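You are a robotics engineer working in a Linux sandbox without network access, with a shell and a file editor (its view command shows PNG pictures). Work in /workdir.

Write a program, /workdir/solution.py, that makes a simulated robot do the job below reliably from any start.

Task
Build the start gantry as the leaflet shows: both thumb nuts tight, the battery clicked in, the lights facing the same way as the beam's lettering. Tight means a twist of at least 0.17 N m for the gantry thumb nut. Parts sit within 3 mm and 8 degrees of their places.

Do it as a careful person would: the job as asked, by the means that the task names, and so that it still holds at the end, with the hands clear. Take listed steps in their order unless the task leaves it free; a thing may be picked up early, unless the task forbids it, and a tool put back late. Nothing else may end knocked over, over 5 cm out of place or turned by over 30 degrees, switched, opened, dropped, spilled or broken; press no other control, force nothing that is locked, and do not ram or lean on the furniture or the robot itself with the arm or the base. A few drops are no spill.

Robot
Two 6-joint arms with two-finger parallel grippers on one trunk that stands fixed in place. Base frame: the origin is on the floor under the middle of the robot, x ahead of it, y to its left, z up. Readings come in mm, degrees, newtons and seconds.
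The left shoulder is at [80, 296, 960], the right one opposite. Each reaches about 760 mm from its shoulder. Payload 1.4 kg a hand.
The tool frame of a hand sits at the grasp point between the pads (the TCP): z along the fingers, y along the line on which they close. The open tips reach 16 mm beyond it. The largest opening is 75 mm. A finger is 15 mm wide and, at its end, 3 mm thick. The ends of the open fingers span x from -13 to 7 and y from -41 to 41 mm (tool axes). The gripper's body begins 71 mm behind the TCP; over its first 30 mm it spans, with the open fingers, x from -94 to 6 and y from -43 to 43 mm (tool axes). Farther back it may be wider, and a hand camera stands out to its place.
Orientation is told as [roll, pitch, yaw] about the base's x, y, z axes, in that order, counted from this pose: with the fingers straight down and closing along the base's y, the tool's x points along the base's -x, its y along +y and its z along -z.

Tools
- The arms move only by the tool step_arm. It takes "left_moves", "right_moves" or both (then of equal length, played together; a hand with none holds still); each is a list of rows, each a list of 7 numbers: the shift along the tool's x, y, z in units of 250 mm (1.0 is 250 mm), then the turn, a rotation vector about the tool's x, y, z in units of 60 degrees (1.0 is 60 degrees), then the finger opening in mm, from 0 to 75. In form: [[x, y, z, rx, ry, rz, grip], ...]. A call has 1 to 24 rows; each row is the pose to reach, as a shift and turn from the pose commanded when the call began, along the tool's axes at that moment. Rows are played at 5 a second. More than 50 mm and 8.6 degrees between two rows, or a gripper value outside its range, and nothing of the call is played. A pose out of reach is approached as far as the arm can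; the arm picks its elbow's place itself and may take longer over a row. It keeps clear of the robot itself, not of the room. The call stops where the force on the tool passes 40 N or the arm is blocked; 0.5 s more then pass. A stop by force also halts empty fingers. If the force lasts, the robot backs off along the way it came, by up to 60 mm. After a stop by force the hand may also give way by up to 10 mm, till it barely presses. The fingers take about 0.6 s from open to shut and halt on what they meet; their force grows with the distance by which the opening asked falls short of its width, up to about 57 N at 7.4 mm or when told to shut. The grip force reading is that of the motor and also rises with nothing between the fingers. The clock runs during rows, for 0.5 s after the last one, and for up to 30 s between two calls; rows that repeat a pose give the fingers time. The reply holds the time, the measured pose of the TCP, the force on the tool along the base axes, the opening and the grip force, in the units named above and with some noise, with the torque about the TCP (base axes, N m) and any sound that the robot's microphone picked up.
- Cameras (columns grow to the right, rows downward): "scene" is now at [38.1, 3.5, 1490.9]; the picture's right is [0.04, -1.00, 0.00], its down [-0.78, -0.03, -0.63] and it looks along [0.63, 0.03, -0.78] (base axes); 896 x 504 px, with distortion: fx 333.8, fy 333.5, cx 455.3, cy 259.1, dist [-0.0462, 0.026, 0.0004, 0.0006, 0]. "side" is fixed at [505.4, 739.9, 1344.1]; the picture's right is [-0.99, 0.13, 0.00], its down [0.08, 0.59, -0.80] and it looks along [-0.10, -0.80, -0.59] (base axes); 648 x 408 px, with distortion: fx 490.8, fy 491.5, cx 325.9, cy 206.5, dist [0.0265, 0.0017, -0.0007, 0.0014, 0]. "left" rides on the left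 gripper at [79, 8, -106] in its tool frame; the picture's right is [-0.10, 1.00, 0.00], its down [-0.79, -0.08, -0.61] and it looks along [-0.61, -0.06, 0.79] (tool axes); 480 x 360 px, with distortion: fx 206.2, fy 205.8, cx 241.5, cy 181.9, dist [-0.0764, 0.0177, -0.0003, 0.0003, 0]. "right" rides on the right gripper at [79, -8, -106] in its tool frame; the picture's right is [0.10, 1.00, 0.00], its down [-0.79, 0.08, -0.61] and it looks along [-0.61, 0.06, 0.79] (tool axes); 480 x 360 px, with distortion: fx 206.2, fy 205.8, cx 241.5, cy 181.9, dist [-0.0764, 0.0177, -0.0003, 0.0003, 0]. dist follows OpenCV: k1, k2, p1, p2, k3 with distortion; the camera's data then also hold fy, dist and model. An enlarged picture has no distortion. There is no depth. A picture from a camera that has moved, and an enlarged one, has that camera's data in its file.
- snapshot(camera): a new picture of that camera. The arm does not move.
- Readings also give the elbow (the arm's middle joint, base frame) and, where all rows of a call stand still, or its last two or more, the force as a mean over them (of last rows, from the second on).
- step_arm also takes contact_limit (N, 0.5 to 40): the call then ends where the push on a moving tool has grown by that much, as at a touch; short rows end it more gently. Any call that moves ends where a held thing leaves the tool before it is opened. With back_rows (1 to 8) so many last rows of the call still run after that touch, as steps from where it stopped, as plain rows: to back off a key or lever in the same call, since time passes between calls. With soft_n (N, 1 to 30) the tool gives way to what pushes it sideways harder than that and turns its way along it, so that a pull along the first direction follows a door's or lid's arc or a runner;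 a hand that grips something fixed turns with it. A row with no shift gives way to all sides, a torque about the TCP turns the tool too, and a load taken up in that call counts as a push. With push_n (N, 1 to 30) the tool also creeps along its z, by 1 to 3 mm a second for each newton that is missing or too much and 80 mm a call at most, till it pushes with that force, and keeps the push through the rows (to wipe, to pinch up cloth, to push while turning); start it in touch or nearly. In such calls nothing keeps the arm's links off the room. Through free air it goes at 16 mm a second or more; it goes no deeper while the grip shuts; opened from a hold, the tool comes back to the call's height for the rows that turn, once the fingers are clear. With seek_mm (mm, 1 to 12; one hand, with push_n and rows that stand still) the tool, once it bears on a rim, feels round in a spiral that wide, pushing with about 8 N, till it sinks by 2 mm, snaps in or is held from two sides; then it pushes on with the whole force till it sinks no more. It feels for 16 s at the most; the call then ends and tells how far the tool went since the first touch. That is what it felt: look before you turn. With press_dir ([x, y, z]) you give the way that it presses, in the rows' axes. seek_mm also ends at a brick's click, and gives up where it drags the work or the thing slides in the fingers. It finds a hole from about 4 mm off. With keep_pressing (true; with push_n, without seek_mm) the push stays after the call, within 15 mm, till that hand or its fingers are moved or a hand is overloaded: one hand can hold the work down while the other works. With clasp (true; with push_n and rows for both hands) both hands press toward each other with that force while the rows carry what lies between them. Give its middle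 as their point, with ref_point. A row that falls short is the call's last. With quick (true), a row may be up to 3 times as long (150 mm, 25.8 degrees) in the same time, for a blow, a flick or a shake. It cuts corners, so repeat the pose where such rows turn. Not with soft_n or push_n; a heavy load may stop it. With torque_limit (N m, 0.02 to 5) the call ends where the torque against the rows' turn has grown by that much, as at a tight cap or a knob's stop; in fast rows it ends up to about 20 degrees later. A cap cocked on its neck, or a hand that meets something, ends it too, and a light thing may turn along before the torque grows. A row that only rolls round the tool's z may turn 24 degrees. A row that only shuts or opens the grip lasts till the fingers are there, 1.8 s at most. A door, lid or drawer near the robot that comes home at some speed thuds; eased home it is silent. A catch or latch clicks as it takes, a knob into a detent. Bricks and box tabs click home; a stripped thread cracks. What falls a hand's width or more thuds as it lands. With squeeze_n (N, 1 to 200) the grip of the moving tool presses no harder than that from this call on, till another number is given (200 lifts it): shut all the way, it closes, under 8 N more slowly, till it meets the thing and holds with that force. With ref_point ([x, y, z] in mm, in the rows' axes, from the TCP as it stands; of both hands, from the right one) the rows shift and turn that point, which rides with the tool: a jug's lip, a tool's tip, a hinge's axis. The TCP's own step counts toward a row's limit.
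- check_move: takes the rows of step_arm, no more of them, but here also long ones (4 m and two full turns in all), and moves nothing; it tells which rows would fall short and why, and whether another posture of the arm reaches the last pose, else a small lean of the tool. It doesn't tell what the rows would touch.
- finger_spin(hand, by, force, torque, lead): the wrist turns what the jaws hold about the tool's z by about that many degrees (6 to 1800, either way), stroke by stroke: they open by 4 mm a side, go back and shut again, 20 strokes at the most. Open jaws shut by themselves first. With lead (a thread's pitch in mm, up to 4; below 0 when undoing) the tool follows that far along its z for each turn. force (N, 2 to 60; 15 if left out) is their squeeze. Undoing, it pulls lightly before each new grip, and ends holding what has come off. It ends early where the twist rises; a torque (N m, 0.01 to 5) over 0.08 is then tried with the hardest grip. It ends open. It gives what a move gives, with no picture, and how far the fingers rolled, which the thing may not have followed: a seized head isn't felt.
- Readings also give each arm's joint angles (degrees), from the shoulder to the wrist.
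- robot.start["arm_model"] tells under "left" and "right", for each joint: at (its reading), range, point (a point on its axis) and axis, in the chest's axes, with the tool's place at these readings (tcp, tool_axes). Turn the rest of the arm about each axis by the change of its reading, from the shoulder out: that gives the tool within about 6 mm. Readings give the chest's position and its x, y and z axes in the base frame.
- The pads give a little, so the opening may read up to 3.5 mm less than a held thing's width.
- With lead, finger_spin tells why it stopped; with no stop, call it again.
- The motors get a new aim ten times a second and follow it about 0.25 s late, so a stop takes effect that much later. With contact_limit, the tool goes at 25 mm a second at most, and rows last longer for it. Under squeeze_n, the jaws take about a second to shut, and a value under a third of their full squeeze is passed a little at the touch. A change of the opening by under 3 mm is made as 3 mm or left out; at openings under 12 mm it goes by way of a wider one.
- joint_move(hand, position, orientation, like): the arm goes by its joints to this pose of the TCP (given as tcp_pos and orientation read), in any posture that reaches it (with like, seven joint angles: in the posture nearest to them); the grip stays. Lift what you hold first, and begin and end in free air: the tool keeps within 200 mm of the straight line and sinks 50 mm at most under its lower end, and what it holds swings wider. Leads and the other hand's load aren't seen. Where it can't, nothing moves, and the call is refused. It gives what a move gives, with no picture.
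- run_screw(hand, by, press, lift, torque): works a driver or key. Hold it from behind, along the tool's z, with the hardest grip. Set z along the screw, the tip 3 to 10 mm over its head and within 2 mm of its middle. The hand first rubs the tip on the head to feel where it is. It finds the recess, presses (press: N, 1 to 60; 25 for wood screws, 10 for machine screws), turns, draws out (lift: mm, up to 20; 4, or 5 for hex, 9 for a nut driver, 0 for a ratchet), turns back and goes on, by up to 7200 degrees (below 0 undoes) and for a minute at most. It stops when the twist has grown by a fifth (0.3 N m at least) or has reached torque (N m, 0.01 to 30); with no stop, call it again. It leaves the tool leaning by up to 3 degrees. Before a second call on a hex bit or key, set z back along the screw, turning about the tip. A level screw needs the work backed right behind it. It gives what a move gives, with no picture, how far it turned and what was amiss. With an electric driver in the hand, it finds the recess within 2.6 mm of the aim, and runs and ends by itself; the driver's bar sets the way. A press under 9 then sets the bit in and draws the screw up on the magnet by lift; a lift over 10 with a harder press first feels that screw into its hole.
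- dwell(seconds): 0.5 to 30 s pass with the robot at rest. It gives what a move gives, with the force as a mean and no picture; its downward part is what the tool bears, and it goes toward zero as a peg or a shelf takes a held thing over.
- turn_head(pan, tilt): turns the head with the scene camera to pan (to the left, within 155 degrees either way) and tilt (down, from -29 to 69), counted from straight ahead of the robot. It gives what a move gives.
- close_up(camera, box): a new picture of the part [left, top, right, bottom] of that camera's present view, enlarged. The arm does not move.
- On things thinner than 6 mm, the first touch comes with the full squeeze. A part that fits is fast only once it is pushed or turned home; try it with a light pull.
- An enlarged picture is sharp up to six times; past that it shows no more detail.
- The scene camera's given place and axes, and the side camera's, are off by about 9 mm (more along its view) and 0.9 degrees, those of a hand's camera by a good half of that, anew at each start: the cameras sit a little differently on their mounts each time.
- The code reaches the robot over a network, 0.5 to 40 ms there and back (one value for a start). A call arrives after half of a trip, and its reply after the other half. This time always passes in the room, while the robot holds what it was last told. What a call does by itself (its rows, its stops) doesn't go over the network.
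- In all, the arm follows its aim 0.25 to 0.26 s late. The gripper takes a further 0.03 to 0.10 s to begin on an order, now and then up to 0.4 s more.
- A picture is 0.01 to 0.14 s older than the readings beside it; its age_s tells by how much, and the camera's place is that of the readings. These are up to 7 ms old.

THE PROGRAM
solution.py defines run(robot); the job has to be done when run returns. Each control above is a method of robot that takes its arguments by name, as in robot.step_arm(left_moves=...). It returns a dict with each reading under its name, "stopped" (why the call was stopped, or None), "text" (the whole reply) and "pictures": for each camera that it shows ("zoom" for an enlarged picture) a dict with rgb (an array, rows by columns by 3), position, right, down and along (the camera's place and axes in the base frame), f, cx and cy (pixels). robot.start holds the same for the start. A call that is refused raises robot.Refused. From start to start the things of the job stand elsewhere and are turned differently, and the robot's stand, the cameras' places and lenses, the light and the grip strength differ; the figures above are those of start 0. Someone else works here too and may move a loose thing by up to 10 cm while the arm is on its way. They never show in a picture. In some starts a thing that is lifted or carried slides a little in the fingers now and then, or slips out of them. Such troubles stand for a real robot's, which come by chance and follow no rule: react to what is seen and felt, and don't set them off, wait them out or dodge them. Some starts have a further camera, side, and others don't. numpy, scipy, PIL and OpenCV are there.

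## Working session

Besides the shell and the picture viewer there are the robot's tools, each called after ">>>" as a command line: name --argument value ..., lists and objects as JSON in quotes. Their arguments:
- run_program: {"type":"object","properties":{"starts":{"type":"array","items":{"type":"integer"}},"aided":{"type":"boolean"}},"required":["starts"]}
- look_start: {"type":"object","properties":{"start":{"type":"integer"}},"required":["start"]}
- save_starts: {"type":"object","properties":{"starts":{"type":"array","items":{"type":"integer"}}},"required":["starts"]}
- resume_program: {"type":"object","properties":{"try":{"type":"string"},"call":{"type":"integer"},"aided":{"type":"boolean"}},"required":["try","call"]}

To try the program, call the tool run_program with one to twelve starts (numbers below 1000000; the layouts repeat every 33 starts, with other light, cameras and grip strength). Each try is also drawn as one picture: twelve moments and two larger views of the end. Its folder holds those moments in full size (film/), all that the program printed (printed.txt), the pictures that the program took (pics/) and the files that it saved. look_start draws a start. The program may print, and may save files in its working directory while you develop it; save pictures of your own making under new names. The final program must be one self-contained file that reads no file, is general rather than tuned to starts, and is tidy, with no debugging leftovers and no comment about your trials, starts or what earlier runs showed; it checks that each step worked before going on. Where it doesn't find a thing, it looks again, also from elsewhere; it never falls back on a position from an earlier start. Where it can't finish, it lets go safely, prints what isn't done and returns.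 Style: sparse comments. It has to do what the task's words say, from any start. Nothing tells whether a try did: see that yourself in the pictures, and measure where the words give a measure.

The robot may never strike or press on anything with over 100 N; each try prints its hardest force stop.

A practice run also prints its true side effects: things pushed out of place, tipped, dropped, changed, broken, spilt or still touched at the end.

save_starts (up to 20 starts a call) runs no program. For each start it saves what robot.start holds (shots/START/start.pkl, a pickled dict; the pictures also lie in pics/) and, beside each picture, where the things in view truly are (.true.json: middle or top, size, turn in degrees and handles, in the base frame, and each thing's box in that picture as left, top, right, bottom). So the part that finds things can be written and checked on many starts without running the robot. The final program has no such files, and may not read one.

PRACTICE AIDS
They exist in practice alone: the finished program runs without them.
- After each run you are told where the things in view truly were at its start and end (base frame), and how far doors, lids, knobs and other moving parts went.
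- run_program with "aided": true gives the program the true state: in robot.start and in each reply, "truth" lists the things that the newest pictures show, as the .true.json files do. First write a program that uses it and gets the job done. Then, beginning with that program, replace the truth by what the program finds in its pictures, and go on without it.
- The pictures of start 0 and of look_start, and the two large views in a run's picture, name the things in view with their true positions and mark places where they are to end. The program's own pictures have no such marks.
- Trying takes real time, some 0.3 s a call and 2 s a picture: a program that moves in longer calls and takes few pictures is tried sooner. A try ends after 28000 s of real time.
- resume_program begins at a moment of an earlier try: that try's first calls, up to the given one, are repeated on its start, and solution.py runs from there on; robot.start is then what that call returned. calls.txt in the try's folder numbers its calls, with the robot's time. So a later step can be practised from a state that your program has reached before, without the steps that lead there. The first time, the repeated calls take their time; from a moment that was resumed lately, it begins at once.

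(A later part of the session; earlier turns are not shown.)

```bash
cd /workdir && sed -n 1,330p src/i_build.py
```

```text
# ---------------------------------------------------------------- building

# A part's parent, the poses that fill its place there, how high above them it begins to enter and by which points,
# below which height it has entered, and its play once it sits.
Seat = collections.namedtuple('Seat', 'parent poses entry tips inside play')
NUT_SEAT, THREAD_TOP, NUT_WIDTH = PLATE + TOWER + BEAM, 149.0, 25.2
NUT_GRASP = tf((0, 0, 19.5), ry(math.pi))
NUT_TORQUE, CONTACTS = 0.38, 5.0
RODS = (-ROD_X, ROD_X)
CARRY_HEIGHTS = (14, 28, 42, 58)


def all_seats():
    """The seats in the leaflet's order."""
    def at(xs, z, twins=spins(1)):
        return np.vstack([tf((x, 0, z)) @ twins for x in xs])

    def seat(parent, poses, entry, inside=None, tips=np.zeros((1, 3)), play=variance((0.3, 0.3, 0.3), (1, 1, 2))):
        return Seat(parent, poses, entry, tips, inside or entry - 5, play)

    seats = {'tower ' + n: seat('base', at(RODS, PLATE, spins(4)), ROD_TOP - PLATE) for n in '12'}
    seats['beam'] = seat('base', at([0], PLATE + TOWER, spins(2)), ROD_TOP - PLATE - TOWER, tips=np.outer(RODS, EX),
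                         play=variance((0.4, 0.4, 0.2), (0.2, 0.05, 0.15)))
    for n in '12':
        seats['nut ' + n] = seat('base', at(RODS, THREAD_TOP, spins(24)), ROD_TOP - THREAD_TOP)
    seats['battery'] = seat('beam', at([BATTERY_X], BEAM + CONTACTS, spins(2)), 7 - CONTACTS, 1.3)
    for colour in ('red', 'green', 'yellow'):
        seats[colour + ' light'] = seat('beam', at([LIGHT_X[colour]], BEAM - PEG), PEG)
    seats['flag'] = seat('beam', at([FLAG_X], BEAM - PEG), PEG)
    return seats


def rod_thing():
    shape = Shape(1e3, 1e3)
    shape.prism(ring(3, 8), 0, ROD_TOP, ANY)
    return Thing(shape.done(), ANY, (0, 0, 0), 1, [], [(1, (-3, -2, 100), (3, 2, 158), [(0, 0, 140)])], spins(24))


def stretch(sites):
    """How far the farther rod stands from the shoulder on its side."""
    rods = sites[:, None, :2, 3] + sites[:, None, :2, 0] * np.array(RODS)[:, None]
    return np.linalg.norm(rods[..., None, :] - [shoulder(hand)[:2] for hand in SIDE], axis=-1).min(2).max(1)


class Builder(Hands):
    """Builds the gantry step by step."""

    def __init__(self, robot):
        super().__init__(robot)
        self.seats, self.fitted, self.done, self.site = all_seats(), {}, [], None
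        self.ignorance = self.belief.copy()

    def persist(self, step, *args):
        """Repeats a step after mishaps and changes, till it works or they have been too many."""
        patience, shaken = 12.0, False
        while True:
            try:
                if shaken:
                    self.recover()
                return step(*args)
            except Trouble as trouble:
                self.note(f'TROUBLE {trouble}')  #D
                patience, shaken = patience - (0.7 if isinstance(trouble, Changed) else 2), True
                if patience < 0:
                    raise

    def get_ready(self):
        for hand, arm in self.arms.items():
            self.park(hand) if self.eyes.known else arm.follow([PARKED[hand]])
        self.belief.restore(self.ignorance)
        self.eyes.known.clear()
        self.eyes.face_table()
        self.eyes.find_table(self.eyes.overview())
        self.survey()
        if 'base' in self.missing():
            raise Trouble('the base was not found')
        for hand in SIDE:
            self.calibrate(hand)
        self.park(hand)
        if not self.eyes.measure([self.eyes.picture(SCENE, self.eyes.corners('base'), 20)], 'base') or self.eyes.surprised:
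            raise Trouble('the cameras do not agree on the base')

    def free_seats(self, name):
        taken = [S[:3, 3] for other, S in self.fitted.items() if other[:-1] == name[:-1]]
        return np.array([S for S in self.seats[name].poses if all(np.linalg.norm(S[:3, 3] - p) > 50 for p in taken)])

    # ------------------------------------------------------------ a place to build on

    def sweep(self, site, height):
        """The poses that the base passes on its way to a site."""
        start = self.pose('base')
        return [('base', raised(nudged(start, gap(site, start) * k), height)) for k in np.linspace(0, 1, 5)]

    def choose_site(self):
        """Where the base should stand for the wrists to turn both nuts; the fewer things in the way, the better."""
        if self.pose('base')[1, 0] < 0:
            self.belief.relabel('base', spins(2)[1])
        start = self.pose('base')
        sites = np.array([start] + [tf((x, y, TABLE), rz(yaw * RAD)) for x in range(340, 451, 10)
                                    for y in range(-70, 71, 10) for yaw in range(75, 106, 5)])
        far = stretch(sites)
        cost = (np.maximum(far - 385, 0) / 11 + 50 * (far > 420) + abs(sites[:, 0, 0]) * 6 + np.maximum(380 - sites[:, 0, 3], 0) / 20
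                + np.linalg.norm(sites[:, :2, 3] - start[:2, 3], axis=1) / 100)
        cost[1:] += 2.5 + 100 * (self.elbow_room('base', sites[1:], []) < 8)
        for name, T in self.layout('base'):
            P = (apply(T, self.balls[name][:, :3]) - sites[1:, None, :3, 3]) @ sites[1:, :3, :3]
            spare = (block_distance(P, tf(), np.array([150, 35, 150])) - self.balls[name][:, 3]).min(1)
            cost[1:] += (spare < 18) * (100 if name in SCENERY else 2.5) + 0.5 * np.exp(-spare.clip(0) / 40)
        self.note(f'site {sites[cost.argmin(), :2, 3]} {heading(sites[cost.argmin()]) / RAD:.0f} cost {cost.min():.1f} from {start[:2, 3]}')  #D
        return sites[cost.argmin()]

    def outlook(self, name):
        """The layout as it will be when this part's turn comes, and the poses that the part then has to reach."""
        poses, names = {'base': self.site}, list(self.seats)
        for earlier in names[:names.index(name)]:
            poses[earlier] = poses[self.seats[earlier].parent] @ self.seats[earlier].poses[-(earlier[-1] == '2')]
        goals = poses[self.seats[name].parent] @ self.seats[name].poses
        if name[-1] in '12':
            poses.pop(name[:-1] + '1', None)
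        return list(poses.items()) + self.layout('base', *names[:names.index(name) + 1]), goals

    def holes(self, name):
        """The seats in which a part with a peg may wait for another grasp: any way round, in its own or the flag's hole."""
        places = {LIGHT_X.get(name.split()[0], FLAG_X), FLAG_X} if name.endswith(('light', 'flag')) else ()
        return [tf((x, 0, BEAM - PEG)) @ S for x in sorted(places) for S in spins(4)]

    def route_for(self, name, layout, goals, now=None, keep_off=(), without=()):
        layout, now = ([item for item in items or () if item[0] not in without] for items in (layout, now))

        def rests():
            yield from self.rests(name, layout + list(keep_off))
            if self.holes(name):
                yield goals[0] @ inv(self.seats[name].poses[0]) @ self.holes(name), [1.5] * len(self.holes(name))

        return plan(self.worlds(layout), self.things[name], self.grasps[name], self.pose(name), goals,
                    self.seats[name].entry + 20, rests, self.worlds(now) if now else None)

    def route_aside(self, name, keep_off, without=()):
        """A move that puts a part where it can be fetched when its turn comes."""
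        (layout, goals), now = self.outlook(name), self.layout(name)
        return self.route_for(name, layout + now, goals, now, keep_off, without)

    def unblock(self, name, route, keep_off=(), gently=False):
        """Moves what keeps a part from being fetched, or else shoves the part; `route` plans it without some others."""
        T = self.pose(name)
        spare = {other: self.elbow_room(name, T[None], [(other, self.pose(other))], False)[0] for other in self.loose()}
        near = sorted((other for other in spare if other != name and spare[other] < 130), key=spare.get)
        near = sorted(near, key=lambda other: not route([other])) if near and route(near) else []
        fence = [(name, tf(shift) @ T) for shift in lifted(ring(90, 10), 0)]
        for other in near:
            move = self.route_aside(other, fence + list(keep_off))
            if move:
                self.note(f'== {other} blocks {name}: {move.hand} {move.cost:.1f} to {move.stop[:3, 3]}')  #D
                self.transfer(other, move)
                return True
        low = [other for other in near if self.eyes.corners(other)[:, 2].max() < TABLE + 32]
        return not gently and any(self.shove(other, keep_off) for other in low + [name])

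    def face_beam(self):
        """Settles which way round the beam is to go: the way that it is easier brought to."""
        seat, (layout, goals) = all_seats()['beam'], self.outlook('beam')
        if len(goals) > 1 and 'beam' in self.eyes.known:
            moves = [self.route_for('beam', layout, goal[None]) for goal in goals]
            self.seats['beam'] = seat._replace(poses=seat.poses[[np.argmin([m.cost if m else 99 for m in moves])]])

    def clear_site(self, way):
        """Moves the parts that lie in the base's way, or that could not be fetched once the gantry stands."""
        waiting = [name for name in self.seats if name in self.eyes.known]
        for again in range(4):
            for name in [name for name in waiting if name in self.eyes.known]:
                blocking = way and self.elbow_room(name, self.pose(name)[None], way, False)[0] < 12
                later = None if blocking else self.route_for(name, *self.outlook(name))
                if later and later.cost < 12:
                    waiting.remove(name)
                    continue
                move = self.route_aside(name, way)
                if move and (not later or move.cost < later.cost + 2):
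                    self.note(f'== staging {name} blocking {blocking} later {later and later.cost} {move.hand} {move.cost:.1f} to {move.stop[:3, 3]}')  #D
                    self.transfer(name, move)
                elif later or (again and not self.unblock(name, functools.partial(self.route_aside, name, way), way,
                                                          gently=not blocking and bool(way or name.startswith('tower')))):
                    self.note(f'leaving {name} {later and later.cost}')  #D
                    waiting.remove(name)

    def transfer(self, name, move):
        self.pick(name, move)
        self.lift(move.hand, name)
        if move.stop is not None and on_beam(move.stop):
            self.insert(name, move.hand, min(self.holes(name), key=lambda S: abs(self.pose('beam') @ S - move.stop).sum()))
            del self.fitted[name]
        elif move.stop is not None:
            self.put_down(name, move.hand, move.stop)

    def lift(self, hand, name):
        self.arms[hand].line(raised(self.arms[hand].pose, 28), speed=10)
        self.check_hold(hand, name)

    def carry_base(self):
        """Takes the base to the site, with a hand at the top of each rod."""
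        start, rod = self.pose('base'), rod_thing()
        height = next((h for h in CARRY_HEIGHTS if all(
            self.elbow_room(name, T[None], self.sweep(self.site, h), False)[0] > 9 for name, T in self.layout('base', 'leaflet'))), CARRY_HEIGHTS[-1])
        grasps, worlds = Grasps(rod), self.worlds(self.layout('base'))
        for hand in SIDE:
            self.park(hand)
        for hand, side in SIDE.items():
            twins = tf((ROD_X * side, 0, 0)) @ rod.twins
            cost = grasps.costs + sum(grasps.table(worlds[hand], T @ twins, height + 5) for T in (start, self.site))
            cost += 3 * np.maximum((start @ twins[:, None] @ grasps.poses)[..., 1, 2] * side, 0)
            if np.isinf(cost.min()):
                raise Trouble(f'the {hand} hand finds no hold on the base')
            twin, grasp = np.unravel_index(cost.argmin(), cost.shape)
            self.approach(hand, 'base', twins[twin] @ grasps.poses[grasp], 22)
        for hand in SIDE:
            self.shut(hand, 'base', 6)
        start = self.pose('base')
        holds, weight = {hand: inv(start) @ arm.pose for hand, arm in self.arms.items()}, dict.fromkeys(SIDE, 4.0)

        def go(a, b, speed):
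            n = math.ceil(max(np.linalg.norm(gap(b, a) * (1, 1, 1, 0, 0, 150)) / speed, 1))
            poses = np.array([nudged(a, gap(b, a) * (k + 1) / n) for k in range(n)])
            play({arm: arm.commands(arm.path(poses @ holds[hand]), weight[hand]) for hand, arm in self.arms.items()})
            sag = {hand: (b @ holds[hand] - arm.pose)[2, 3] for hand, arm in self.arms.items()}
            self.note(f'carry sag {sag} weight {weight} off {gap(self.arms["left"].pose, b @ holds["left"]) / SC}')  #D
            if min(arm.width for arm in self.arms.values()) < 3:
                raise Trouble('the base has slipped')
            return sag

        try:
            here = start
            for k in range(4):
                sag = go(here, raised(start, height + k), 5)
                here = raised(start, height + k)
                if max(sag.values()) < 4:
                    break
                weight = {hand: np.clip(weight[hand] + sag[hand] / 3.5, 0, 10) for hand in SIDE}
            go(here, raised(self.site, height), 14)
            go(raised(self.site, height), raised(self.site, -3), 4)
        finally:
            self.set_base_down(holds)

    def set_base_down(self, holds):
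        for force in (3, 5, 0):
            play({arm: ([arm.read + arm.strain(-force * EZ)] * 3, None) for arm in self.arms.values()})
        poses = [arm.pose @ inv(holds[hand]) for hand, arm in self.arms.items()]
        rods = [apply(T, (ROD_X * side, 0, ROD_TOP)) for T, side in zip(poses, SIDE.values())]
        along = rods[0] - rods[1]
        self.belief.put('base', None, tf(np.r_[np.mean(rods, axis=0)[:2], TABLE], rz(math.atan2(along[1], along[0]))),
                        variance((3, 3, 0.3), (0.2, 0.2, 1.2)))
        for arm in self.arms.values():
            arm.fingers(22)
        for hand in SIDE:
            self.withdraw(hand)
            self.look(hand, 'base')
        self.note(f'base off site {gap(self.pose("base"), self.site) / SC}')  #D

    def make_room(self):
        self.free_hands()
        self.search(self.seats)
        self.site = self.choose_site() if self.site is None else self.site
        self.face_beam()
        if np.linalg.norm(gap(self.site, self.pose('base')) * (1, 1, 1, 0, 0, ROD_X)) > 10:
            self.clear_site(self.sweep(self.site, CARRY_HEIGHTS[-1]) + [('base', self.site)])
            self.search(self.seats)
            if any(self.elbow_room(name, self.pose(name)[None], [('base', self.site)], False)[0] < 6 for name in self.loose()):
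                self.site = None
                raise Changed('the place for the base is not clear')
            self.carry_base()
        self.site = self.pose('base')
        self.clear_site([])

    def free_hands(self, but=None):
        for hand in SIDE:
            if self.held(hand) not in (None, but):
                self.put_down(self.held(hand), hand)

    # ------------------------------------------------------------ fitting the parts

    def mount(self, name):
        """Fetches a part, by way of the table where it needs another grasp, and fits it."""
        seat = self.seats[name]
        self.free_hands(name)
        for _ in range(8):
            hand = self.belief.parent[name] if name in self.eyes.known else None
            if hand in SIDE:
                seats = self.free_seats(name)
                costs = self.fitness(hand, name, self.pose(seat.parent) @ seats, seat.entry + 20)
                if np.isfinite(costs.min()):
                    return self.insert(name, hand, seats[costs.argmin()])
                self.put_down(name, hand)
            self.survey()
            if name not in self.eyes.known:
                self.search([name])
            if name not in self.eyes.known:
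                raise Trouble(f'the {name} was not found')
            route = functools.partial(self.route_for, name, self.layout(name), self.pose(seat.parent) @ self.free_seats(name), None, ())
            move = route()
            if move is None:
                if self.unblock(name, route):
                    continue
                raise Trouble(f'no way was found to bring the {name} to its place')
            self.note(f'== {name}: {move.hand} cost {move.cost:.1f} tilt {math.acos(-(self.pose(name) @ move.twin @ self.grasps[name].poses[move.grasp])[2, 2]) / RAD:.0f} stop {None if move.stop is None else move.stop[:3, 3]}')  #D
            self.transfer(name, move)
        raise Trouble(f'the {name} was not brought into a fit grasp')

    def offset(self, name, S):
        """How a part lies against a seat, in the parent's axes."""
        return gap(inv(self.pose(self.seats[name].parent)) @ self.pose(name), S)

    def jostle(self):
        self.belief.loosen('base', variance((1, 1, 0.02), (0.02, 0.02, 0.4)))

    def tool(self, name, S, height):
        """The pose of the tool that holds a part so high over its seat."""
        return raised(self.pose(self.seats[name].parent) @ S, height) @ inv(self.belief.local[name])

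    def mouths(self, name, S):
        seat = self.seats[name]
        return apply(raised(self.pose(seat.parent) @ S, seat.entry), seat.tips)

    def watch(self, cameras, name, S):
        """Measures a part and its parent together, close up where they meet. Returns whether a camera saw both."""
        eyes, parent, both = self.eyes, self.seats[name].parent, False
        for camera in cameras:
            close = eyes.picture(camera, np.vstack([eyes.corners(name), self.mouths(name, S)]),
                                 6 + 2 * eyes.spread(camera, name))
            found = eyes.measure([eyes.picture(camera, eyes.corners(parent), 6), close], parent)
            if self.belief.parent[name] in SIDE:
```

```bash
cd /workdir && sed -n 330,600p src/i_build.py
```

```text
            if self.belief.parent[name] in SIDE:
                self.belief.loosen(name, sliding(0.15, 0.2))
                both |= bool(eyes.pursue([close], name, sliding(3, 4)) and found)
            else:
                both |= bool(eyes.measure([close], name) and found)
        return both

    def post_witness(self, hand, name, S):
        """Brings the other hand's camera to where it sees from the side what this hand's sees only in depth."""
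        arm, other, seat = self.arms[hand], OTHER[hand], self.seats[name]
        mouths, tool = self.mouths(name, S), self.tool(name, S, seat.entry + 3)
        point, (q, low) = mouths.mean(0), arm.path([tool, self.tool(name, S, 0)])
        options = np.array(self.viewpoints(other, point, 240 + 0.4 * np.ptp(mouths[:, 1]), 25, (0.1, 0.7)))
        if len(options):
            options = options[World(self.eyes, other, [], low).clearance(options, self.arms[other].width) > 20]
        if not len(options):
            return [hand + ' camera', SCENE]
        eyes = (fk(other, options) @ tf(MOUNT))[:, :3, 3]
        merit = np.linalg.norm(np.cross(unit(eyes - point), unit(apply(tool, MOUNT) - point)), axis=1)
        merit -= np.linspace(0, 0.15, len(options))
        for shape, T in [(Balls(hand, q, arm.width), tf()), (self.eyes.shape(hand), tool)] + [
                (self.things[thing].shape, T) for thing, T in self.layout(seat.parent)]:
            for spot in point + np.outer((3, 12), EZ):
                merit -= 0.4 * shape.hides(apply(inv(T), eyes), apply(inv(T), spot))
        self.note(f'witness merit {merit.max():.2f} of {len(options)} from {eyes[merit.argmax()] - point}')  #D
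        self.travel(other, options[merit.argmax()])
        self.look(other, 'base')
        return [hand + ' camera', other + ' camera']

    def line_up(self, hand, name, S, cameras, aside):
        """Holds a part just over its mouth, so that the shoulder alone would lower it in."""
        arm, entry = self.arms[hand], self.seats[name].entry
        arm.line(self.tool(name, S, entry + 5), speed=8)
        for k in range(4):
            if not self.watch(cameras, name, S) and not self.watch([SCENE], name, S):
                raise Trouble(f'the {name} was not seen over its place')
            tip = self.belief.local[name][:3, 3]
            way = arm.arc(tip)
            if arm.settle(tf(3 * way + aside) @ self.tool(name, S, entry), tip, 0.3 + 0.05 * k, 1.3, 1.2,
                          0.25 if name == 'beam' else 1.2, way=way):
                break
        self.note(f'aligned {k} {self.offset(name, S) / SC} way {way[:2]} sd {np.sqrt(np.diag(self.belief.doubt(self.seats[name].parent, name))) / SC}')  #D

    def within(self, name, S, height):
        """Whether a part is in line with its seat, and lower over it than that."""
        off = self.offset(name, S)
        return off[2] < height and np.linalg.norm(off[:2]) < 4

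    def enter(self, hand, name, S, cameras):
        """Lowers a part into its mouth, and rubs it about if it bears on the rim. Returns whether it is in."""
        arm, inside, tip = self.arms[hand], self.seats[name].inside, self.belief.local[name][:3, 3]
        arm.sink(12, tip)
        self.note(f'sunk {self.offset(name, S) / SC}')  #D
        if not self.within(name, S, inside):
            arm.wiggle(tip, 1.5, 4)
            self.note(f'wiggled {self.offset(name, S) / SC}')  #D
        self.jostle()
        self.watch(cameras, name, S)
        self.note(f'seen {self.offset(name, S) / SC}')  #D
        entered = self.within(name, S, inside)
        self.feel(hand, name, S, entered)
        return entered

    def feel(self, hand, name, S, entered):
        """Mends the one thing that the hand's camera judges badly, a part's distance, by what the part has met."""
        seat, off = self.seats[name], self.offset(name, S)
        if len(seat.tips) == 1 and seat.entry > 5 and (entered or abs(off[2] - seat.entry) < 5):
            sight = np.r_[2 * unit(self.belief.local[name][:3, 3] - MOUNT) * (1, 0, 1), 0, 0, 0]
            self.belief.loosen(name, np.outer(sight, sight))
            felt = tf(S[:3, 3] + (seat.entry - 0.4) * EZ, turn(off[3:]) @ S[:3, :3])
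            self.belief.observe(seat.parent, name, felt,
                                np.linalg.inv(variance((0.5, 0.5, 1e3) if entered else (1e3, 1e3, 0.5), 1e3)))
            self.note(f'felt {self.offset(name, S) / SC}')  #D

    def run_home(self, hand, name, S, cameras):
        """Takes a part that has entered all the way down. Returns whether it got there."""
        arm, tip = self.arms[hand], self.belief.local[name][:3, 3]
        for level in (90, 14, 0):
            if level < self.offset(name, S)[2] - 8:
                arm.line(self.tool(name, S, level), speed=8)
                self.jostle()
                self.watch(cameras, name, S)
                self.note(f'lowered {self.offset(name, S) / SC}')  #D
        for again in range(3):
            if again:
                arm.wiggle(tip, 1.5, 6)
            arm.press(8, tip)
            self.jostle()
            self.watch(cameras, name, S)
            self.note(f'pressed {self.offset(name, S) / SC}')  #D
            if self.within(name, S, 1.2):
                return True
        return False

    def insert(self, name, hand, S):
        arm, seat = self.arms[hand], self.seats[name]
        self.park(OTHER[hand])
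        self.travel(hand, arm.path([self.tool(name, S, seat.entry + 20)])[0])
        self.check_hold(hand, name)
        self.look(hand, seat.parent)
        cameras = self.post_witness(hand, name, S)
        for each in self.arms.values():
            each.heard = ''
        for attempt in range(6):
            self.line_up(hand, name, S, cameras, rz(2.4 * attempt) @ EX * 0.3 * attempt * (attempt > 1))
            if self.enter(hand, name, S, cameras) and self.run_home(hand, name, S, cameras):
                break
            arm.relax()
        else:
            raise Trouble(f'the {name} did not go in')
        arm.relax()
        self.jostle()
        self.release(hand, name, seat.parent)
        self.fitted[name] = S
        if not (name == 'battery' and self.clicked()):
            self.confirm(name, cameras)

    def confirm(self, name, cameras=()):
        """Makes sure that a fitted part sits in its seat, from these cameras or else from wherever it shows."""
        seat, S = self.seats[name], self.fitted[name]
        self.belief.put(name, seat.parent, S, variance((1, 1, 2), (2, 2, 3)))
        seen = self.watch(cameras, name, S) or self.watch([SCENE], name, S)
        for hand in sorted(SIDE, key=lambda hand: -SIDE[hand] * self.pose(name)[1, 3]) if not seen else ():
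            self.park(OTHER[hand])
            for q in self.viewpoints(hand, self.eyes.corners(name).mean(0), 220, 25, (0.3, 0.9))[:9:4]:
                if not seen:
                    self.travel(hand, q)
                    seen = self.watch([hand + ' camera'], name, S)
        off = self.offset(name, S)
        self.note(f'seated {seen} {off / SC}')  #D
        if seen and self.within(name, S, 2.5) and np.linalg.norm(off[3:5]) < 6 * RAD:
            return self.belief.put(name, seat.parent, S, seat.play)
        del self.fitted[name]
        self.belief.hand_over(name, None)
        if not seen:
            self.eyes.known.remove(name)
        raise Trouble(f'the {name} does not sit in its place')

    # ------------------------------------------------------------ making parts fast

    def stroke(self, hand, name):
        """The joint angles of the longest clockwise stroke round a nut, and the grasp that begins it."""
        N = tf(self.pose(name)[:3, 3])
        angles = np.arange(360, -361, -7.8) * RAD
        tools = np.array([N @ tf(R=rz(a)) @ NUT_GRASP for a in angles])
        path = self.arms[hand].solve(tools)
        good = room(path) > 0.5
        good[good] = self.worlds(self.layout(name))[hand].clearance(path[good], NUT_WIDTH + OPENING) > -2 if good.any() else []
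        runs = [list(run) for ok, run in itertools.groupby(range(len(path)), lambda k: good[k]) if ok]
        run = max(runs, key=len, default=[])
        return tools[run], path[run]

    def tighten(self, hand, name):
        """Twists a nut harder and harder in a firm grip. Returns whether it stood the torque."""
        arm, turned, torques = self.arms[hand], 0.0, [0.0]
        self.shut(hand, name, NUT_WIDTH)
        for k in range(40):
            turned += arm.twist(min(0.42 + 0.015 * k, 0.8), 3)
            torques.append(arm.reply[hand + '_moment'][2])
            if min(torques[-2:]) > NUT_TORQUE or turned > (50 if max(torques) > 0.15 else 12):
                break
        self.note(f'twists {np.array(torques)} turned {turned:.1f}')  #D
        arm.relax()
        return min(torques[-2:]) > NUT_TORQUE

    def screw(self, name):
        """Runs a nut down stroke by stroke, in a light grip that would slip at the seat, and then tightens it."""
        hand = max(SIDE, key=lambda hand: len(self.stroke(hand, name)[0]))
        arm, cameras = self.arms[hand], [hand + ' camera']
        S = tf(np.r_[self.fitted[name][:2, 3], NUT_SEAT])
        tools, path = self.stroke(hand, name)
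        self.note(f'== screw {name} {hand} stroke {7.8 * len(path)}')  #D
        if len(path) < 6:
            raise Trouble(f'no hand can turn the {name}')
        self.park(OTHER[hand])
        self.approach(hand, name, inv(self.pose(name)) @ tools[2], NUT_WIDTH + OPENING)
        stalled = False
        for _ in range(4000 // len(path) // 7):
            tools, path = self.stroke(hand, name)
            arm.settle(tools[0], across=1.5, up=1.2, tilt=3, yaw=25, tries=2)
            if stalled and self.tighten(hand, name):
                break
            self.shut(hand, name, NUT_WIDTH, 14)
            commands, way = arm.commands(self.stroke(hand, name)[1][1 + 4 * stalled:], -3)
            try:
                arm.send(commands[:-1], way, torque_limit=0.1)
                stalled = np.linalg.norm(gap(arm.pose, tools[-1])[:2]) > 5
            except Stopped as e:
                self.note(f'stopped {e}'[:70])  #D
                stalled = True
            self.note(f'stroke off {gap(arm.pose, tools[-1]) / SC} lag {(ik(hand, arm.aim) - arm.read)[5] / RAD:.1f} m {arm.reply[hand + "_moment"][2]}')  #D
            arm.fingers(NUT_WIDTH + OPENING)
            self.jostle()
            self.belief.loosen(name, variance((0.1, 0.1, 0.7), (0.2, 0.2, 0)))
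            self.wind_back(hand, name)
            self.watch(cameras, name, S)
            self.fitted[name] = raised(S, self.offset(name, S)[2])
            stalled |= self.offset(name, S)[2] < -0.3
            self.note(f'   nut {self.offset(name, S)[:3]} base {self.pose("base")[:2, 3]} {heading(self.pose("base")) / RAD:.1f}')  #D
        else:
            raise Trouble(f'the {name} did not come tight')
        self.let_go(hand)
        self.fitted[name] = S
        self.confirm(name, cameras)

    def wind_back(self, hand, name):
        arm, path = self.arms[hand], self.stroke(hand, name)[1]
        arm.follow(path[max(np.linalg.norm(path - arm.q, axis=1).argmin() - 1, 0)::-1], 48)

    def clicked(self):
        return any(sound in arm.heard for arm in self.arms.values() for sound in ('snap', 'click'))

    def click_in(self, name):
        """Takes a part that stands in its socket from above, where the wrist bears least, and presses till it clicks."""
        grasps, options = self.grasps[name], []
        for (hand, world), twin in itertools.product(self.worlds(self.layout(name)).items(), self.things[name].twins):
            T = self.pose(name) @ twin
            cost = grasps.table(world, [T], 10)[0] + grasps.costs
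            options += [(cost[g] + abs(jacobian(hand, ik(hand, T @ grasps.poses[g]), T[:3, 3])[2, 3:]).max() / 15,
                         hand, twin @ grasps.poses[g], grasps.widths[g]) for g in np.nonzero(np.isfinite(cost))[0]]
        if not options:
            raise Trouble(f'no hand can press the {name}')
        cost, hand, G, width = min(options, key=lambda option: option[0])
        self.note(f'== click {hand} cost {cost:.1f} tilt {math.acos(-G[2, 2]) / RAD:.0f}')  #D
        arm = self.arms[hand]
        self.park(OTHER[hand])
        self.approach(hand, name, G, width + OPENING)
        self.shut(hand, name, width)
        tip = apply(inv(arm.pose), self.pose(name)[:3, 3])
        for force in range(9, 34, 3):
            arm.press(force, tip)
            self.note(f'pressed {force} {apply(arm.pose, tip) - self.pose(name)[:3, 3]} {arm.reply[hand + "_contact_force"]}')  #D
            if self.clicked():
                break
        arm.relax()
        self.let_go(hand)
        if not self.clicked():
            raise Trouble(f'the {name} did not click')

    def let_go(self, hand):
        self.arms[hand].fingers(self.arms[hand].width + OPENING)
        self.jostle()
        self.withdraw(hand)

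    def step(self, name):
        if name not in self.fitted:
            self.mount(name)
        elif not (name == 'battery' and self.clicked()):
            self.confirm(name)
        if name.startswith('nut'):
            self.screw(name)
        if name == 'battery':
            if not self.clicked():
                self.click_in(name)
            self.fitted[name] = raised(self.fitted[name], BEAM - self.fitted[name][2, 3])
            self.belief.put(name, 'beam', self.fitted[name], self.seats[name].play)
        self.done.append(name)

    def build(self):
        self.persist(self.get_ready)
        self.persist(self.make_room)
        for name in self.seats:
            self.persist(self.step, name)
        for hand in SIDE:
            self.park(hand)
```

```bash
cd /workdir && cat src/f_eyes.py src/d_belief.py
```

```text
# ---------------------------------------------------------------- the things

UPRIGHT, OVER = np.eye(3), rx(math.pi)
FACE_UP, FACE_DOWN, LEFT_DOWN, RIGHT_DOWN = (r(a * RAD) for r, a in ((rx, -90), (rx, 90), (ry, -90), (ry, 90)))
ANY_FACE = [(R, 360) for R in (UPRIGHT, FACE_UP, FACE_DOWN, LEFT_DOWN, RIGHT_DOWN, OVER)]


def spins(n):
    return np.array([tf(R=rz(2 * math.pi * k / n)) for k in range(n)])


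class Thing:
    """A shape with what is needed to find it and to handle it.

    Its colour shows along a spine of some girth. `rests` pairs each tilt in which it can lie with the turn that
    repeats it, `tippy` is the cost of putting it down so, and `twins` are the turns that leave it looking the same.
    A pinch is an axis, two corners 1 mm inside the block that the fingers take, and the points to take it at;
    without points it is taken as low as the table allows.
    """

    def __init__(self, shape, colour, spine, girth, rests, pinches=(), twins=spins(1), tippy=(0,) * 6):
        self.shape, self.colour, self.girth, self.rests = shape, colour, girth, rests
        self.pinches, self.twins, self.tippy = pinches, twins, tippy
        self.spine = np.atleast_2d(np.array(spine, float))


def nearest_twin(thing, T, wanted):
    """The symmetry by which a pose comes nearest to another."""
    return max(thing.twins, key=lambda S: np.trace(wanted[:3, :3].T @ T[:3, :3] @ S[:3, :3]))


def all_things():
    def along(a, b, n=8):
        return np.linspace(a, b, n)

    never = np.inf
    things = {
        'leaflet': Thing(leaflet_shape(), WHITE, along((-210, 0, 0), (210, 0, 0)), 10, [(rz(-110 * RAD), 40)]),
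        'base': Thing(base_shape(), CHEQUER, along((-90, 0, 5), (90, 0, 5)), 18, [(UPRIGHT, 180)], twins=spins(2)),
        'beam': Thing(beam_shape(), BLUE, along((-130, 0, 10), (130, 0, 10)), 12, ANY_FACE[:3] + ANY_FACE[5:],
                      [(axis, (-50, -12, 1), (50, 12, 15), [(x, 0, 8)]) for axis, x in ((1, -2), (2, -13))],
                      tippy=(0, 0, 0, never)),
        'rack': Thing(rack_shape(), SHADE, along((-78, 0, 16), (78, 0, 16), 4), 5, [(rz(60 * RAD), 60)], twins=spins(2)),
        'battery': Thing(battery_shape(), DARK, (0, 0, 23), 12, ANY_FACE[1:] + ANY_FACE[:1],
                         [(axis, (-12, -7.5, 1), (12, 7.5, 45), points) for axis, points in enumerate((
                             [(0, 0, 23), (0, -4, 27), (0, 4, 27), (0, 0, 36)], [(0, 0, 23), (0, 0, 36)],
                             [(0, 0, 23), (0, -4, 23), (0, 4, 23)]))],
                         tippy=(0, never, 0.5, 0.5, never, 0.2)),
        'flag': Thing(flag_shape(), WHITE, (0, 0, 22), 8, ANY_FACE[:4],
                      [(axis, (-8, -8, 13), (8, 8, 33), [(0, 0, 23), (0, 0, 28)]) for axis in (0, 1)],
                      tippy=(3, 0, 0, never))}
    for name, colour in (('red', RED), ('yellow', YELLOW), ('green', GREEN)):
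        things[name + ' light'] = Thing(light_shape(colour), colour, (0, 0, 26), 11, ANY_FACE,
                                        [(0, (-11, -9, 13), (11, 9, 39), [(0, 0, 29), (0, 0, 20)]),
                                         (1, (-9, -12, 17), (9, 9, 37), [(0, -1.5, 29)])], tippy=(1, 0, 0.3, 0, 0, 0))
    for number in '12':
        things['tower ' + number] = Thing(
            tower_shape(), GREY, along((0, 0, 10), (0, 0, 110)), 11, [(UPRIGHT, 90), (LEFT_DOWN, 180)],
            [(1, (-12, -11, 0), (12, 11, 120), [(0, 0, 108), (0, 0, 92), (0, 0, 70)])],
            np.vstack([spins(4), spins(4) @ tf((0, 0, TOWER), OVER)]), (0, never))
    for number in '12':
        things['nut ' + number] = Thing(nut_shape(), ORANGE, (0, 0, 8), 10, [(UPRIGHT, 1), (FACE_UP, 180)],
                                        [(1, (-4, -11.6, 0), (4, 11.6, 12), [])], spins(24), (0, never))
    return things


# ---------------------------------------------------------------- looking

MOUNT = np.array([79.5, 7.75, -106.35])
SCENE = 'scene camera'
CHEQUER_REPEATS = 14 * np.array([(2, 0, 0), (-2, 0, 0), (1, 1, 0), (1, -1, 0), (-1, 1, 0), (-1, -1, 0)])
hand_model = functools.lru_cache(8)(lambda halves: hand_shape(halves / 2))


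class Eyes:
    """Takes pictures, and brings the belief in line with what they show."""

    def __init__(self, robot, belief, arms, things):
        self.robot, self.belief, self.arms, self.things = robot, belief, arms, things
        self.known, self.phantoms, self.wood, self.surprised = [], [], (195, 158, 104), False
        self.lenses = {name + ' camera': picture for name, picture in robot.start['pictures'].items()}
        for hand in SIDE:
            M = inv(read_pose(robot.start, hand)) @ camera_pose(self.lenses[hand + ' camera'])
            belief.put(hand + ' camera', hand, tf(MOUNT * (1, SIDE[hand], 1), M[:3, :3]), variance((4.5, 3, 5.5), 0.45))

    def face_table(self):
        self.robot.turn_head(pan=0, tilt=56)
        picture = self.robot.snapshot(camera='scene')['pictures']['scene']
        self.belief.put(SCENE, 'robot', camera_pose(picture), variance(8, 0.8))

    def shape(self, name):
        return hand_model(round(2 * self.arms[name].width)) if name in SIDE else self.things[name].shape

    def corners(self, name):
        return apply(self.belief.pose(name), self.shape(name).corners)

    def picture(self, camera, points=None, margin=0.0):
        """An enlarged picture that holds these points and `margin` mm round them; without points, the whole view."""
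        lens, C = self.lenses[camera], self.belief.pose(camera)
        size = np.array(lens['rgb'].shape[1::-1])
        low, high = np.zeros(2), size
        if points is not None:
            c = apply(inv(C), np.atleast_2d(points))
            depth = np.maximum(c[:, 2:], 20)
            xy = c[:, :2] / depth
            r2 = np.minimum((xy ** 2).sum(1, keepdims=True), 2.5)
            k1, k2 = lens.get('dist', (0, 0))[:2]
            uv = xy * (1 + k1 * r2 + k2 * r2 ** 2) * lens['f'] + (lens['cx'], lens['cy'])
            pad = margin * lens['f'] / depth
            low, high = np.clip((uv - pad).min(0), 0, size), np.clip((uv + pad).max(0), 0, size)
        half = size / 2 * np.clip(((high - low) / size).max(), 1 / 6, 1)
        middle = np.clip((low + high) / 2, half, size - half)
        box = [int(v) for v in np.r_[middle - half, middle + half]]
        view = View(self.robot.close_up(camera=camera.split()[0], box=box)['pictures']['zoom'], C, self.wood)
        view.camera, self.wood = camera, view.wood
        return view

    def blockers(self, view, name, centre, reach):
        """What may stand between the camera and a ball."""
        eye, found = view.pose[:3, 3], []
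        way, distance = unit(centre - eye), np.linalg.norm(centre - eye)
        for other in self.known + list(SIDE):
            if other == name:
                continue
            parts = [(self.shape(other), self.belief.pose(other))]
            if other in SIDE and not view.camera.startswith(other):
                parts.append((Balls(other, self.arms[other].q, self.arms[other].width), tf()))
            for shape, T in parts:
                d = apply(T, shape.centre) - eye
                t = np.clip(d @ way, 0, distance)
                if np.linalg.norm(d - t * way) < shape.reach + reach * t / distance:
                    found.append((shape, T))
        return found

    def spread(self, camera, name):
        """By how many millimetres the thing's outline may be off across the view."""
        T, shape = self.belief.pose(name), self.shape(name)
        cov, eye = self.belief.doubt(camera, name), self.belief.pose(camera)[:3, 3]
        worst = 0.0
        for p in apply(T, shape.centre + 0.5 * np.diag(np.ptp(shape.corners, axis=0))) if name not in SIDE else [T[:3, 3]]:
            way = unit(p - eye)
            A = (np.eye(3) - np.outer(way, way)) @ lever(p - T[:3, 3])[:3]
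            worst = max(worst, np.linalg.eigvalsh(A @ cov @ A.T)[-1])
        return math.sqrt(worst)

    def measure(self, views, name, more=0.0, start=None):
        """Fits a known thing in the pictures: True if it is there, False if it isn't, None if it is out of sight.

        `more` asks for so much more of its edges to show."""
        camera, shape, T = views[0].camera, self.shape(name), self.belief.pose(name)
        for view in views:
            view.pose = self.belief.pose(camera)
        blockers = self.blockers(views[0], name, apply(T, shape.centre), shape.reach + 20)
        if probes(views[0], shape, T, blockers, 3)[1].clip(0).sum() < 60:
            return None
        best = track(views, shape, T, self.belief.doubt(camera, name), self.spread(camera, name), blockers, start)
        if best.length < 25:
            return None
        self.trace(views, name, best, blockers)  #D
        (colour,), area = match(views[0], shape, best.pose, blockers=blockers, surround=False)
        if best.backed + 0.3 * min(colour / (area + 10), 0) < self.least(name) + more:
            return False
        self.accept(camera, name, best)
        return True

    @staticmethod
    def least(name):
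        """The share of its edges that a thing has to show; the base's chequer shows many in a wrong place too."""
        return {'base': 0.66, 'nut': 0.48}.get(name.split()[0], 0.54)

    def pursue(self, views, name, cov, about=(0, 0, 0)):
        """Measures a thing, and where it isn't as believed, allows for a move of that covariance."""
        found = self.measure(views, name)
        if found is False:
            before = self.belief.copy()
            self.belief.loosen(name, cov, about)
            found = self.measure(views, name, 0.03)
            if not found:
                self.belief.restore(before)
        return found

    def gone(self, view, name):
        """Whether a picture shows the thing's place, without the thing."""
        shape, T = self.shape(name), self.belief.pose(name)
        view.pose, centre = self.belief.pose(view.camera), apply(T, shape.centre)
        blockers = self.blockers(view, name, centre, shape.reach + 10)
        uv, area, _ = probes(view, shape, T)
        distance = np.linalg.norm(centre - view.pose[:3, 3])
        if not view.holds(uv, 8).all() or distance > 2.2 * view.f or centre[2] > view.pose[2, 3] - 0.4 * distance:
            return False
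        T = slide(view, shape, T, 3 + 3 * self.spread(view.camera, name), blockers)
        (score,), seen = match(view, shape, T, blockers=blockers, surround=False)
        return seen > 0.7 * area.clip(0).sum() and score < -0.3 * seen

    def accept(self, camera, name, seen):
        C = self.belief.pose(camera)
        noise = np.linalg.inv(seen.information + np.linalg.inv(variance(1e3, 1e3))) + variance(0.1, 0.06)
        if name != 'table':
            shape = self.shape(name)
            depth = (apply(seen.pose, shape.centre) - C[:3, 3]) * 3.5 * shape.rough ** 2 / shape.reach
            noise[:3, :3] += np.outer(depth, depth)
        off = gap(seen.pose, self.belief.pose(name))
        surprise = off @ np.linalg.solve(self.belief.doubt(camera, name) + noise, off)
        self.surprised = surprise > 25
        if self.surprised:
            noise = noise + self.belief.excuse(camera, name, off)
        self.belief.observe(camera, name, inv(C) @ seen.pose, np.linalg.inv(axes(C).T @ noise @ axes(C)))

    def check_fingers(self, hand):
        view = self.picture(hand + ' camera', [apply(self.belief.pose(hand), (0, y, z))
                                               for y in (-40, 40) for z in (-40, 16)], 10)
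        return self.measure([view], hand)

    def overview(self):
        return self.picture(SCENE, [(x, y, TABLE) for x in (170, 850) for y in (-620, 560)])

    def find_table(self, view):
        """Finds the table by its far edge and right end, and the leaflet by the notch that it makes in that edge."""
        grid = np.stack(np.meshgrid(np.arange(200, 1000, 4.0), np.arange(-800, 600, 4.0)), -1)
        uv = view.project(lifted(grid.reshape(-1, 2), TABLE))[0].reshape(grid.shape)
        wood = cv2.morphologyEx((sample(view.colour(WOOD), uv) * view.holds(uv) > 0.5).astype(np.uint8),
                                cv2.MORPH_OPEN, np.ones((5, 5)))
        labels = cv2.connectedComponents(wood)[1]
        top = labels == np.bincount(labels[labels > 0], minlength=2)[1:].argmax() + 1
        if top.sum() < 4000:
            raise Trouble('the table was not seen')
        edge = np.array([row[on][-1] for row, on in zip(grid, top) if on.any()])
        R = max((rz(a * RAD)[:2, :2] for a in np.arange(-15, 15.1, 0.5)),
                key=lambda R: np.exp(-abs(edge @ R[:, 0] - np.percentile(edge @ R[:, 0], 88)) / 5).sum())
        corner = R @ (np.percentile(edge @ R[:, 0], 88), np.percentile(grid[top] @ R[:, 1], 0.3))
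        T = tf(np.r_[corner, TABLE], rz(heading(R)))
        seen = fit([view], table_shape(), T, np.linalg.inv(variance((15, 15, 4), (0.4, 0.4, 2))), (), 16)
        self.trace([view], 'table', seen, ())  #D
        self.belief.put('table', None, T, variance((40, 40, 0.1), (0.01, 0.01, 10)))
        self.accept(SCENE, 'table', seen._replace(information=np.linalg.inv(variance((4, 4, 8), (2, 2, 0.5)))))
        depth, along = ((edge - corner) @ R).T
        notch = (depth < -70) & (depth > -300) & (along > 60) & (along < TABLE_WIDTH - 60)
        if notch.sum() > 40:
            self.find(view, 'leaflet', [np.r_[np.median(edge[notch], axis=0), TABLE]])

    def on_table(self, points, margin):
        x, y, _ = apply(inv(self.belief.pose('table')), points).T
        return (x < -margin) & (x > margin - TABLE_DEPTH) & (y > margin) & (y < TABLE_WIDTH - margin)

    def suspects(self, view, name, count):
        """The spots on the table where a picture shows the thing's colour, and no known thing accounts for it."""
        thing, free = self.things[name], np.ones(view.size[::-1], np.float32)
        for other in self.known:
            for block, half in self.shape(other).blocks if other != name else ():
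                uv, depth = view.project(apply(self.belief.pose(other) @ block, (half + 1.5) * CUBE))
                if depth.min() > 20:
                    cv2.fillConvexPoly(free, cv2.convexHull(uv.astype(np.int32)), 0.4 * (other[:-1] == name[:-1]))
        heat = view.colour(thing.colour) * free
        heat = view.blurred(heat, 0.6 * thing.girth) - 1.5 * view.blurred(heat, 2.2 * thing.girth)
        heat *= np.minimum(4 * view.blurred(view.colour(WOOD), 3 * thing.girth), 1)
        for hand, arm in self.arms.items():
            P, radii = arm_balls(hand, arm.q, arm.width)
            radii = radii + 3 + 2 * math.sqrt(np.trace(self.belief.doubt(view.camera, hand)[:3, :3]) / 3)
            for (u, v), depth, radius in zip(*view.project(P), radii):
                if depth > 2 * radius + 20:
                    cv2.circle(heat, (int(u), int(v)), int(radius * view.f / depth), 0, -1)
        step = min(8, thing.girth)
        grid = lifted(np.stack(np.meshgrid(np.arange(150, 900, step), np.arange(-650, 620, step)), -1).reshape(-1, 2), 0)
        grid = grid[self.on_table(grid, 0)]
        reach = np.linalg.norm(thing.spine[-1] - thing.spine[0]) / 2
        best, spots = np.zeros(len(grid)), grid.copy()
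        for R, period in thing.rests[:2 if thing.colour == GREY else 1]:
            level = reach > 0 and abs((R @ unit(thing.spine[-1] - thing.spine[0]))[2]) < 0.5
            span = min(period, 180) * RAD
            for yaw in np.linspace(0, span, math.ceil(span * reach / thing.girth * 1.5) if level else 1, endpoint=False):
                spine = apply(resting(thing.shape, rz(yaw) @ R, (0, 0)), thing.spine)
                uv = view.project((grid[:, None] + spine).reshape(-1, 3))[0].reshape(len(grid), -1, 2)
                score = np.sqrt((sample(heat, uv.swapaxes(0, 1)).T * view.holds(uv)).clip(0)).mean(1) ** 2
                spots[score > best] = grid[score > best] + spine.mean(0)
                best = np.maximum(best, score)
        for other in self.known:
            if other != name and other[:-1] == name[:-1]:
                best[np.linalg.norm((spots - self.corners(other).mean(0))[:, :2], axis=1) < 24] = 0
        for other, point in self.phantoms:
            if other[:-1] == name[:-1] and view.camera == SCENE:
                best[np.linalg.norm((spots - point)[:, :2], axis=1) < 20] *= 0.1
        found = []
        while len(found) < count and best.max() > 0.03:
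            found.append(spots[best.argmax()].copy())
            best[np.linalg.norm((spots - found[-1])[:, :2], axis=1) < 30 + 0.4 * reach] = 0
        return found

    def identify(self, view, name, point, span, believed=None):
        """The best fit of a thing that rests on the table near a point; its usual and its believed pose count more."""
        thing = self.things[name]
        blockers = self.blockers(view, name, point, thing.shape.reach + span)
        starts = guesses(view, thing.shape, thing.rests, thing.spine.mean(0), point, span, blockers, min(8, 2 * len(thing.rests)))
        tried = [self.examine(view, name, T, span, blockers) for T in starts + [believed] * (believed is not None)]

        def merit(f):
            usual = f.pose[2, :3] @ thing.rests[0][0][2] > 0.9
            return f.score + (usual + (believed is not None and f is tried[-1])) * (4 + 0.05 * f.length)

        if thing.colour == CHEQUER:
            best = max(tried, key=merit).pose
            tried = [self.examine(view, name, best @ tf(shift), 20, blockers) for shift in CHEQUER_REPEATS] + tried
        best = max(tried, key=merit)
        self.trace([view], name, best, blockers, tried)  #D
        return best

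    def examine(self, view, name, T, span, blockers):
        shape = self.shape(name)
        T = slide(view, shape, T, span / 5, blockers, level=True)
        prior = np.linalg.inv(variance((10, 10, 5), (1.5, 1.5, 12)))
        return fit([view], shape, T, prior, blockers, 1.5 + shape.reach / 60)

    def find(self, view, name, points=None):
        """Searches a picture for a thing that rests on the table, and looks closer at what may be it."""
        thing, found = self.things[name], []
        view.pose = self.belief.pose(view.camera)
        span = 12 + 0.2 * thing.shape.reach
        for point in points or self.suspects(view, name, 4):
            close = self.picture(view.camera, point, span + (1.1 if len(thing.spine) > 1 else 1.5) * thing.shape.reach)
            found.append(self.identify(close, name, point, span))
            if found[-1].backed > 0.7 and found[-1].coloured > 0.3 and found[-1].length > 60:
                break
        found = [f for f in found if f.backed > max(self.least(name), 0.55) and f.coloured > 0 and f.length > 40]
        if found:
            seen = max(found, key=lambda f: f.score)
            if name in self.belief.local:
                seen = seen._replace(pose=seen.pose @ nearest_twin(thing, seen.pose, self.belief.pose(name)))
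            self.lay(view.camera, name, seen)
        return bool(found)

    def lay(self, camera, name, seen):
        """Starts afresh with a thing that was seen resting on the table."""
        self.belief.put(name, None, seen.pose, np.zeros((6, 6)))
        self.lay_as_is(name, 40, 30)
        self.accept(camera, name, seen)
        if name not in self.known:
            self.known.append(name)

    def lay_as_is(self, name, shift=3, yaw=5):
        shape, T = self.shape(name), self.belief.pose(name)
        R = max((R for R, _ in self.things[name].rests), key=lambda R: max(R[2] @ (T @ S)[2, :3] for S in self.things[name].twins))
        T = T @ max(self.things[name].twins[::-1], key=lambda S: round(R[2] @ (T @ S)[2, :3], 3) + 1e-4 * np.trace(S))
        self.belief.put(name, None, resting(shape, rz(heading(T[:3, :3] @ R.T)) @ R, apply(T, shape.centre)), np.zeros((6, 6)))
        lying = R[2, 2] < 0.9
        self.belief.loosen(name, variance((shift, shift, 0.3 + 0.3 * lying), (0.2 + lying, 0.2 + lying, yaw)), shape.centre)

    def trace(self, *a): pass  #D


# ---------------------------------------------------------------- what is believed about the arms and the parts

# Per joint: zero error, give under load, play in the gears, and what is left over at each pose.
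JOINT_ERRORS = np.array([[0] * 6, [0, 0.03, 0.18, 0.1, 0.4, 0.3], [-0.16, -0.07, -0.02, -0.05, -0.1, -0.12], [0] * 6]) * RAD
JOINT_DOUBTS = np.array([[1, 1.5, 2, 2.5, 1.5, 2], [0, 0.05, 0.12, 0.2, 0.3, 0.3], [0.03] * 6,
                         [0.06, 0.04, 0.04, 0.06, 0.08, 0.1]]) * RAD


class Belief:
    """A Kalman filter over the joints' errors and a tree of frames: the robot, its cameras and the things."""

    def __init__(self):
        self.cov = np.zeros((0, 0))
        self.slot, self.parent, self.local = {}, {}, {}
        self.errors, self.read, self.play = {}, {}, {}
        self.put('robot', None, tf(), variance((0, 0, 2), (0.05, 0.05, 0)))
        for hand in SIDE:
            self.reset(hand, np.diag(JOINT_DOUBTS.ravel() ** 2))
            self.errors[hand], self.play[hand] = JOINT_ERRORS.copy(), np.zeros(6)

    def reset(self, name, cov):
        if name not in self.slot:
            self.slot[name] = np.arange(len(cov)) + len(self.cov)
            self.cov = np.pad(self.cov, (0, len(cov)))
        at = self.slot[name]
        self.cov[at], self.cov[:, at] = 0, 0
        self.cov[np.ix_(at, at)] = cov

    def put(self, name, parent, T, cov):
        self.reset(name, cov)
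        self.parent[name], self.local[name] = parent, T

    def copy(self):
        return copy.deepcopy((self.cov, self.local, self.errors))

    def restore(self, saved):
        cov, local, self.errors = copy.deepcopy(saved)
        self.cov = np.pad(cov, (0, len(self.cov) - len(cov)))
        self.local.update(local)

    def loosen(self, name, cov, about=(0, 0, 0)):
        """Allows for an unseen move of a thing, turning about a point of its own."""
        M = lever(-self.local[name][:3, :3] @ about)
        self.cov[np.ix_(self.slot[name], self.slot[name])] += M @ cov @ M.T

    def moved(self, hand, q, last_way=None):
        """Takes new joint readings; `last_way` is the step by which a long move ended."""
        step = q - self.read.get(hand, q)
        self.read[hand] = q
        self.play[hand] = np.clip(self.play[hand] + step / (0.15 * RAD), -1, 1)
        if last_way is not None:
            self.play[hand] = np.where(abs(last_way) > 0.5 * RAD, np.sign(last_way), self.play[hand])
        keep = np.exp(-abs(step) / (0.4 * RAD))
        zeros, rest = self.slot[hand][:6], self.slot[hand][18:]
        self.errors[hand][3] *= keep
        self.cov[rest] *= keep[:, None]
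        self.cov[:, rest] *= keep
        self.cov[rest, rest] += (1 - keep ** 2) * JOINT_DOUBTS[3] ** 2
        self.cov[zeros, zeros] += (0.02 * RAD) ** 2 * abs(step).max()

    def misreading(self, hand, q, play):
        """By how much the joints truly stand beyond their readings there."""
        zero, give, slack, _ = self.errors[hand]
        return zero + give * loads(hand, q) + slack * play

    def joints(self, hand):
        q = self.read[hand]
        return q + self.misreading(hand, q, self.play[hand]) + self.errors[hand][3]

    def frame(self, name):
        """A frame's pose in the room, and how that is nudged by the filter's errors."""
        G = np.zeros((6, len(self.cov)))
        if name is None:
            return tf(), G
        if name in SIDE:
            q, parent = self.joints(name), 'robot'
            factors = np.r_[np.ones(6), loads(name, self.read[name]), self.play[name], np.ones(6)]
            local, own = fk(name, q), np.tile(jacobian(name, q), 4) * factors
        else:
            parent, local, own = self.parent[name], self.local[name], np.eye(6)
        outer, G = self.frame(parent)
        G = lever(outer[:3, :3] @ local[:3, 3]) @ G
        G[:, self.slot[name]] += axes(outer) @ own
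        return outer @ local, G

    def pose(self, name):
        if name in SIDE:
            return self.local['robot'] @ fk(name, self.joints(name))
        return tf() if name is None else self.pose(self.parent[name]) @ self.local[name]

    def between(self, observer, name):
        """A frame's pose in the observer's frame, and how that is nudged by the filter's errors."""
        (C, GC), (T, GT) = self.frame(observer), self.frame(name)
        return inv(C) @ T, axes(C).T @ (GT - lever(T[:3, 3] - C[:3, 3]) @ GC)

    def doubt(self, observer, name):
        """The covariance of a frame's pose against the observer's, in the room's axes."""
        A = axes(self.pose(observer)) @ self.between(observer, name)[1]
        return A @ self.cov @ A.T

    def excuse(self, observer, name, off):
        """Allows for a sighting that is much farther off than expected. Returns the noise to add to it."""
        cov = np.outer(off, off) + np.diag(off ** 2)
        free = np.zeros(6) if name in SIDE else np.ones(6) if self.parent[name] else np.array([1, 1, 0, 0, 0, 1])
        if free.any():
            A = axes(self.pose(self.parent[name]))
            self.loosen(name, A.T @ (cov * np.outer(free, free)) @ A)
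        return cov * np.outer(1 - free, 1 - free)

    def shift(self, change):
        for name, at in self.slot.items():
            if name in SIDE:
                self.errors[name] += change[at].reshape(4, 6)
            else:
                self.local[name] = nudged(self.local[name], change[at])

    def observe(self, observer, name, seen, information):
        """Takes a pose that was measured in the observer's frame and axes."""
        change = np.zeros(len(self.cov))
        for _ in range(2):
            T, A = self.between(observer, name)
            gain = self.cov @ A.T @ np.linalg.solve(np.eye(6) + information @ A @ self.cov @ A.T, information)
            more = gain @ (gap(seen, T) + A @ change) - change
            self.shift(more)
            change += more
        self.cov -= gain @ A @ self.cov
        self.cov = (self.cov + self.cov.T) / 2

    def hand_over(self, name, parent):
        """From now on the thing rides with this parent."""
        T, A = self.between(parent, name)
        F = np.eye(len(self.cov))
        F[self.slot[name]] = A
        self.cov = F @ self.cov @ F.T
        self.parent[name], self.local[name] = parent, T

    def relabel(self, name, symmetry):
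        """Names a thing's pose by another of the poses that look the same."""
        at, M = self.slot[name], lever(self.local[name][:3, :3] @ symmetry[:3, 3])
        self.cov[at] = M @ self.cov[at]
        self.cov[:, at] = self.cov[:, at] @ M.T
        self.local[name] = self.local[name] @ symmetry
```

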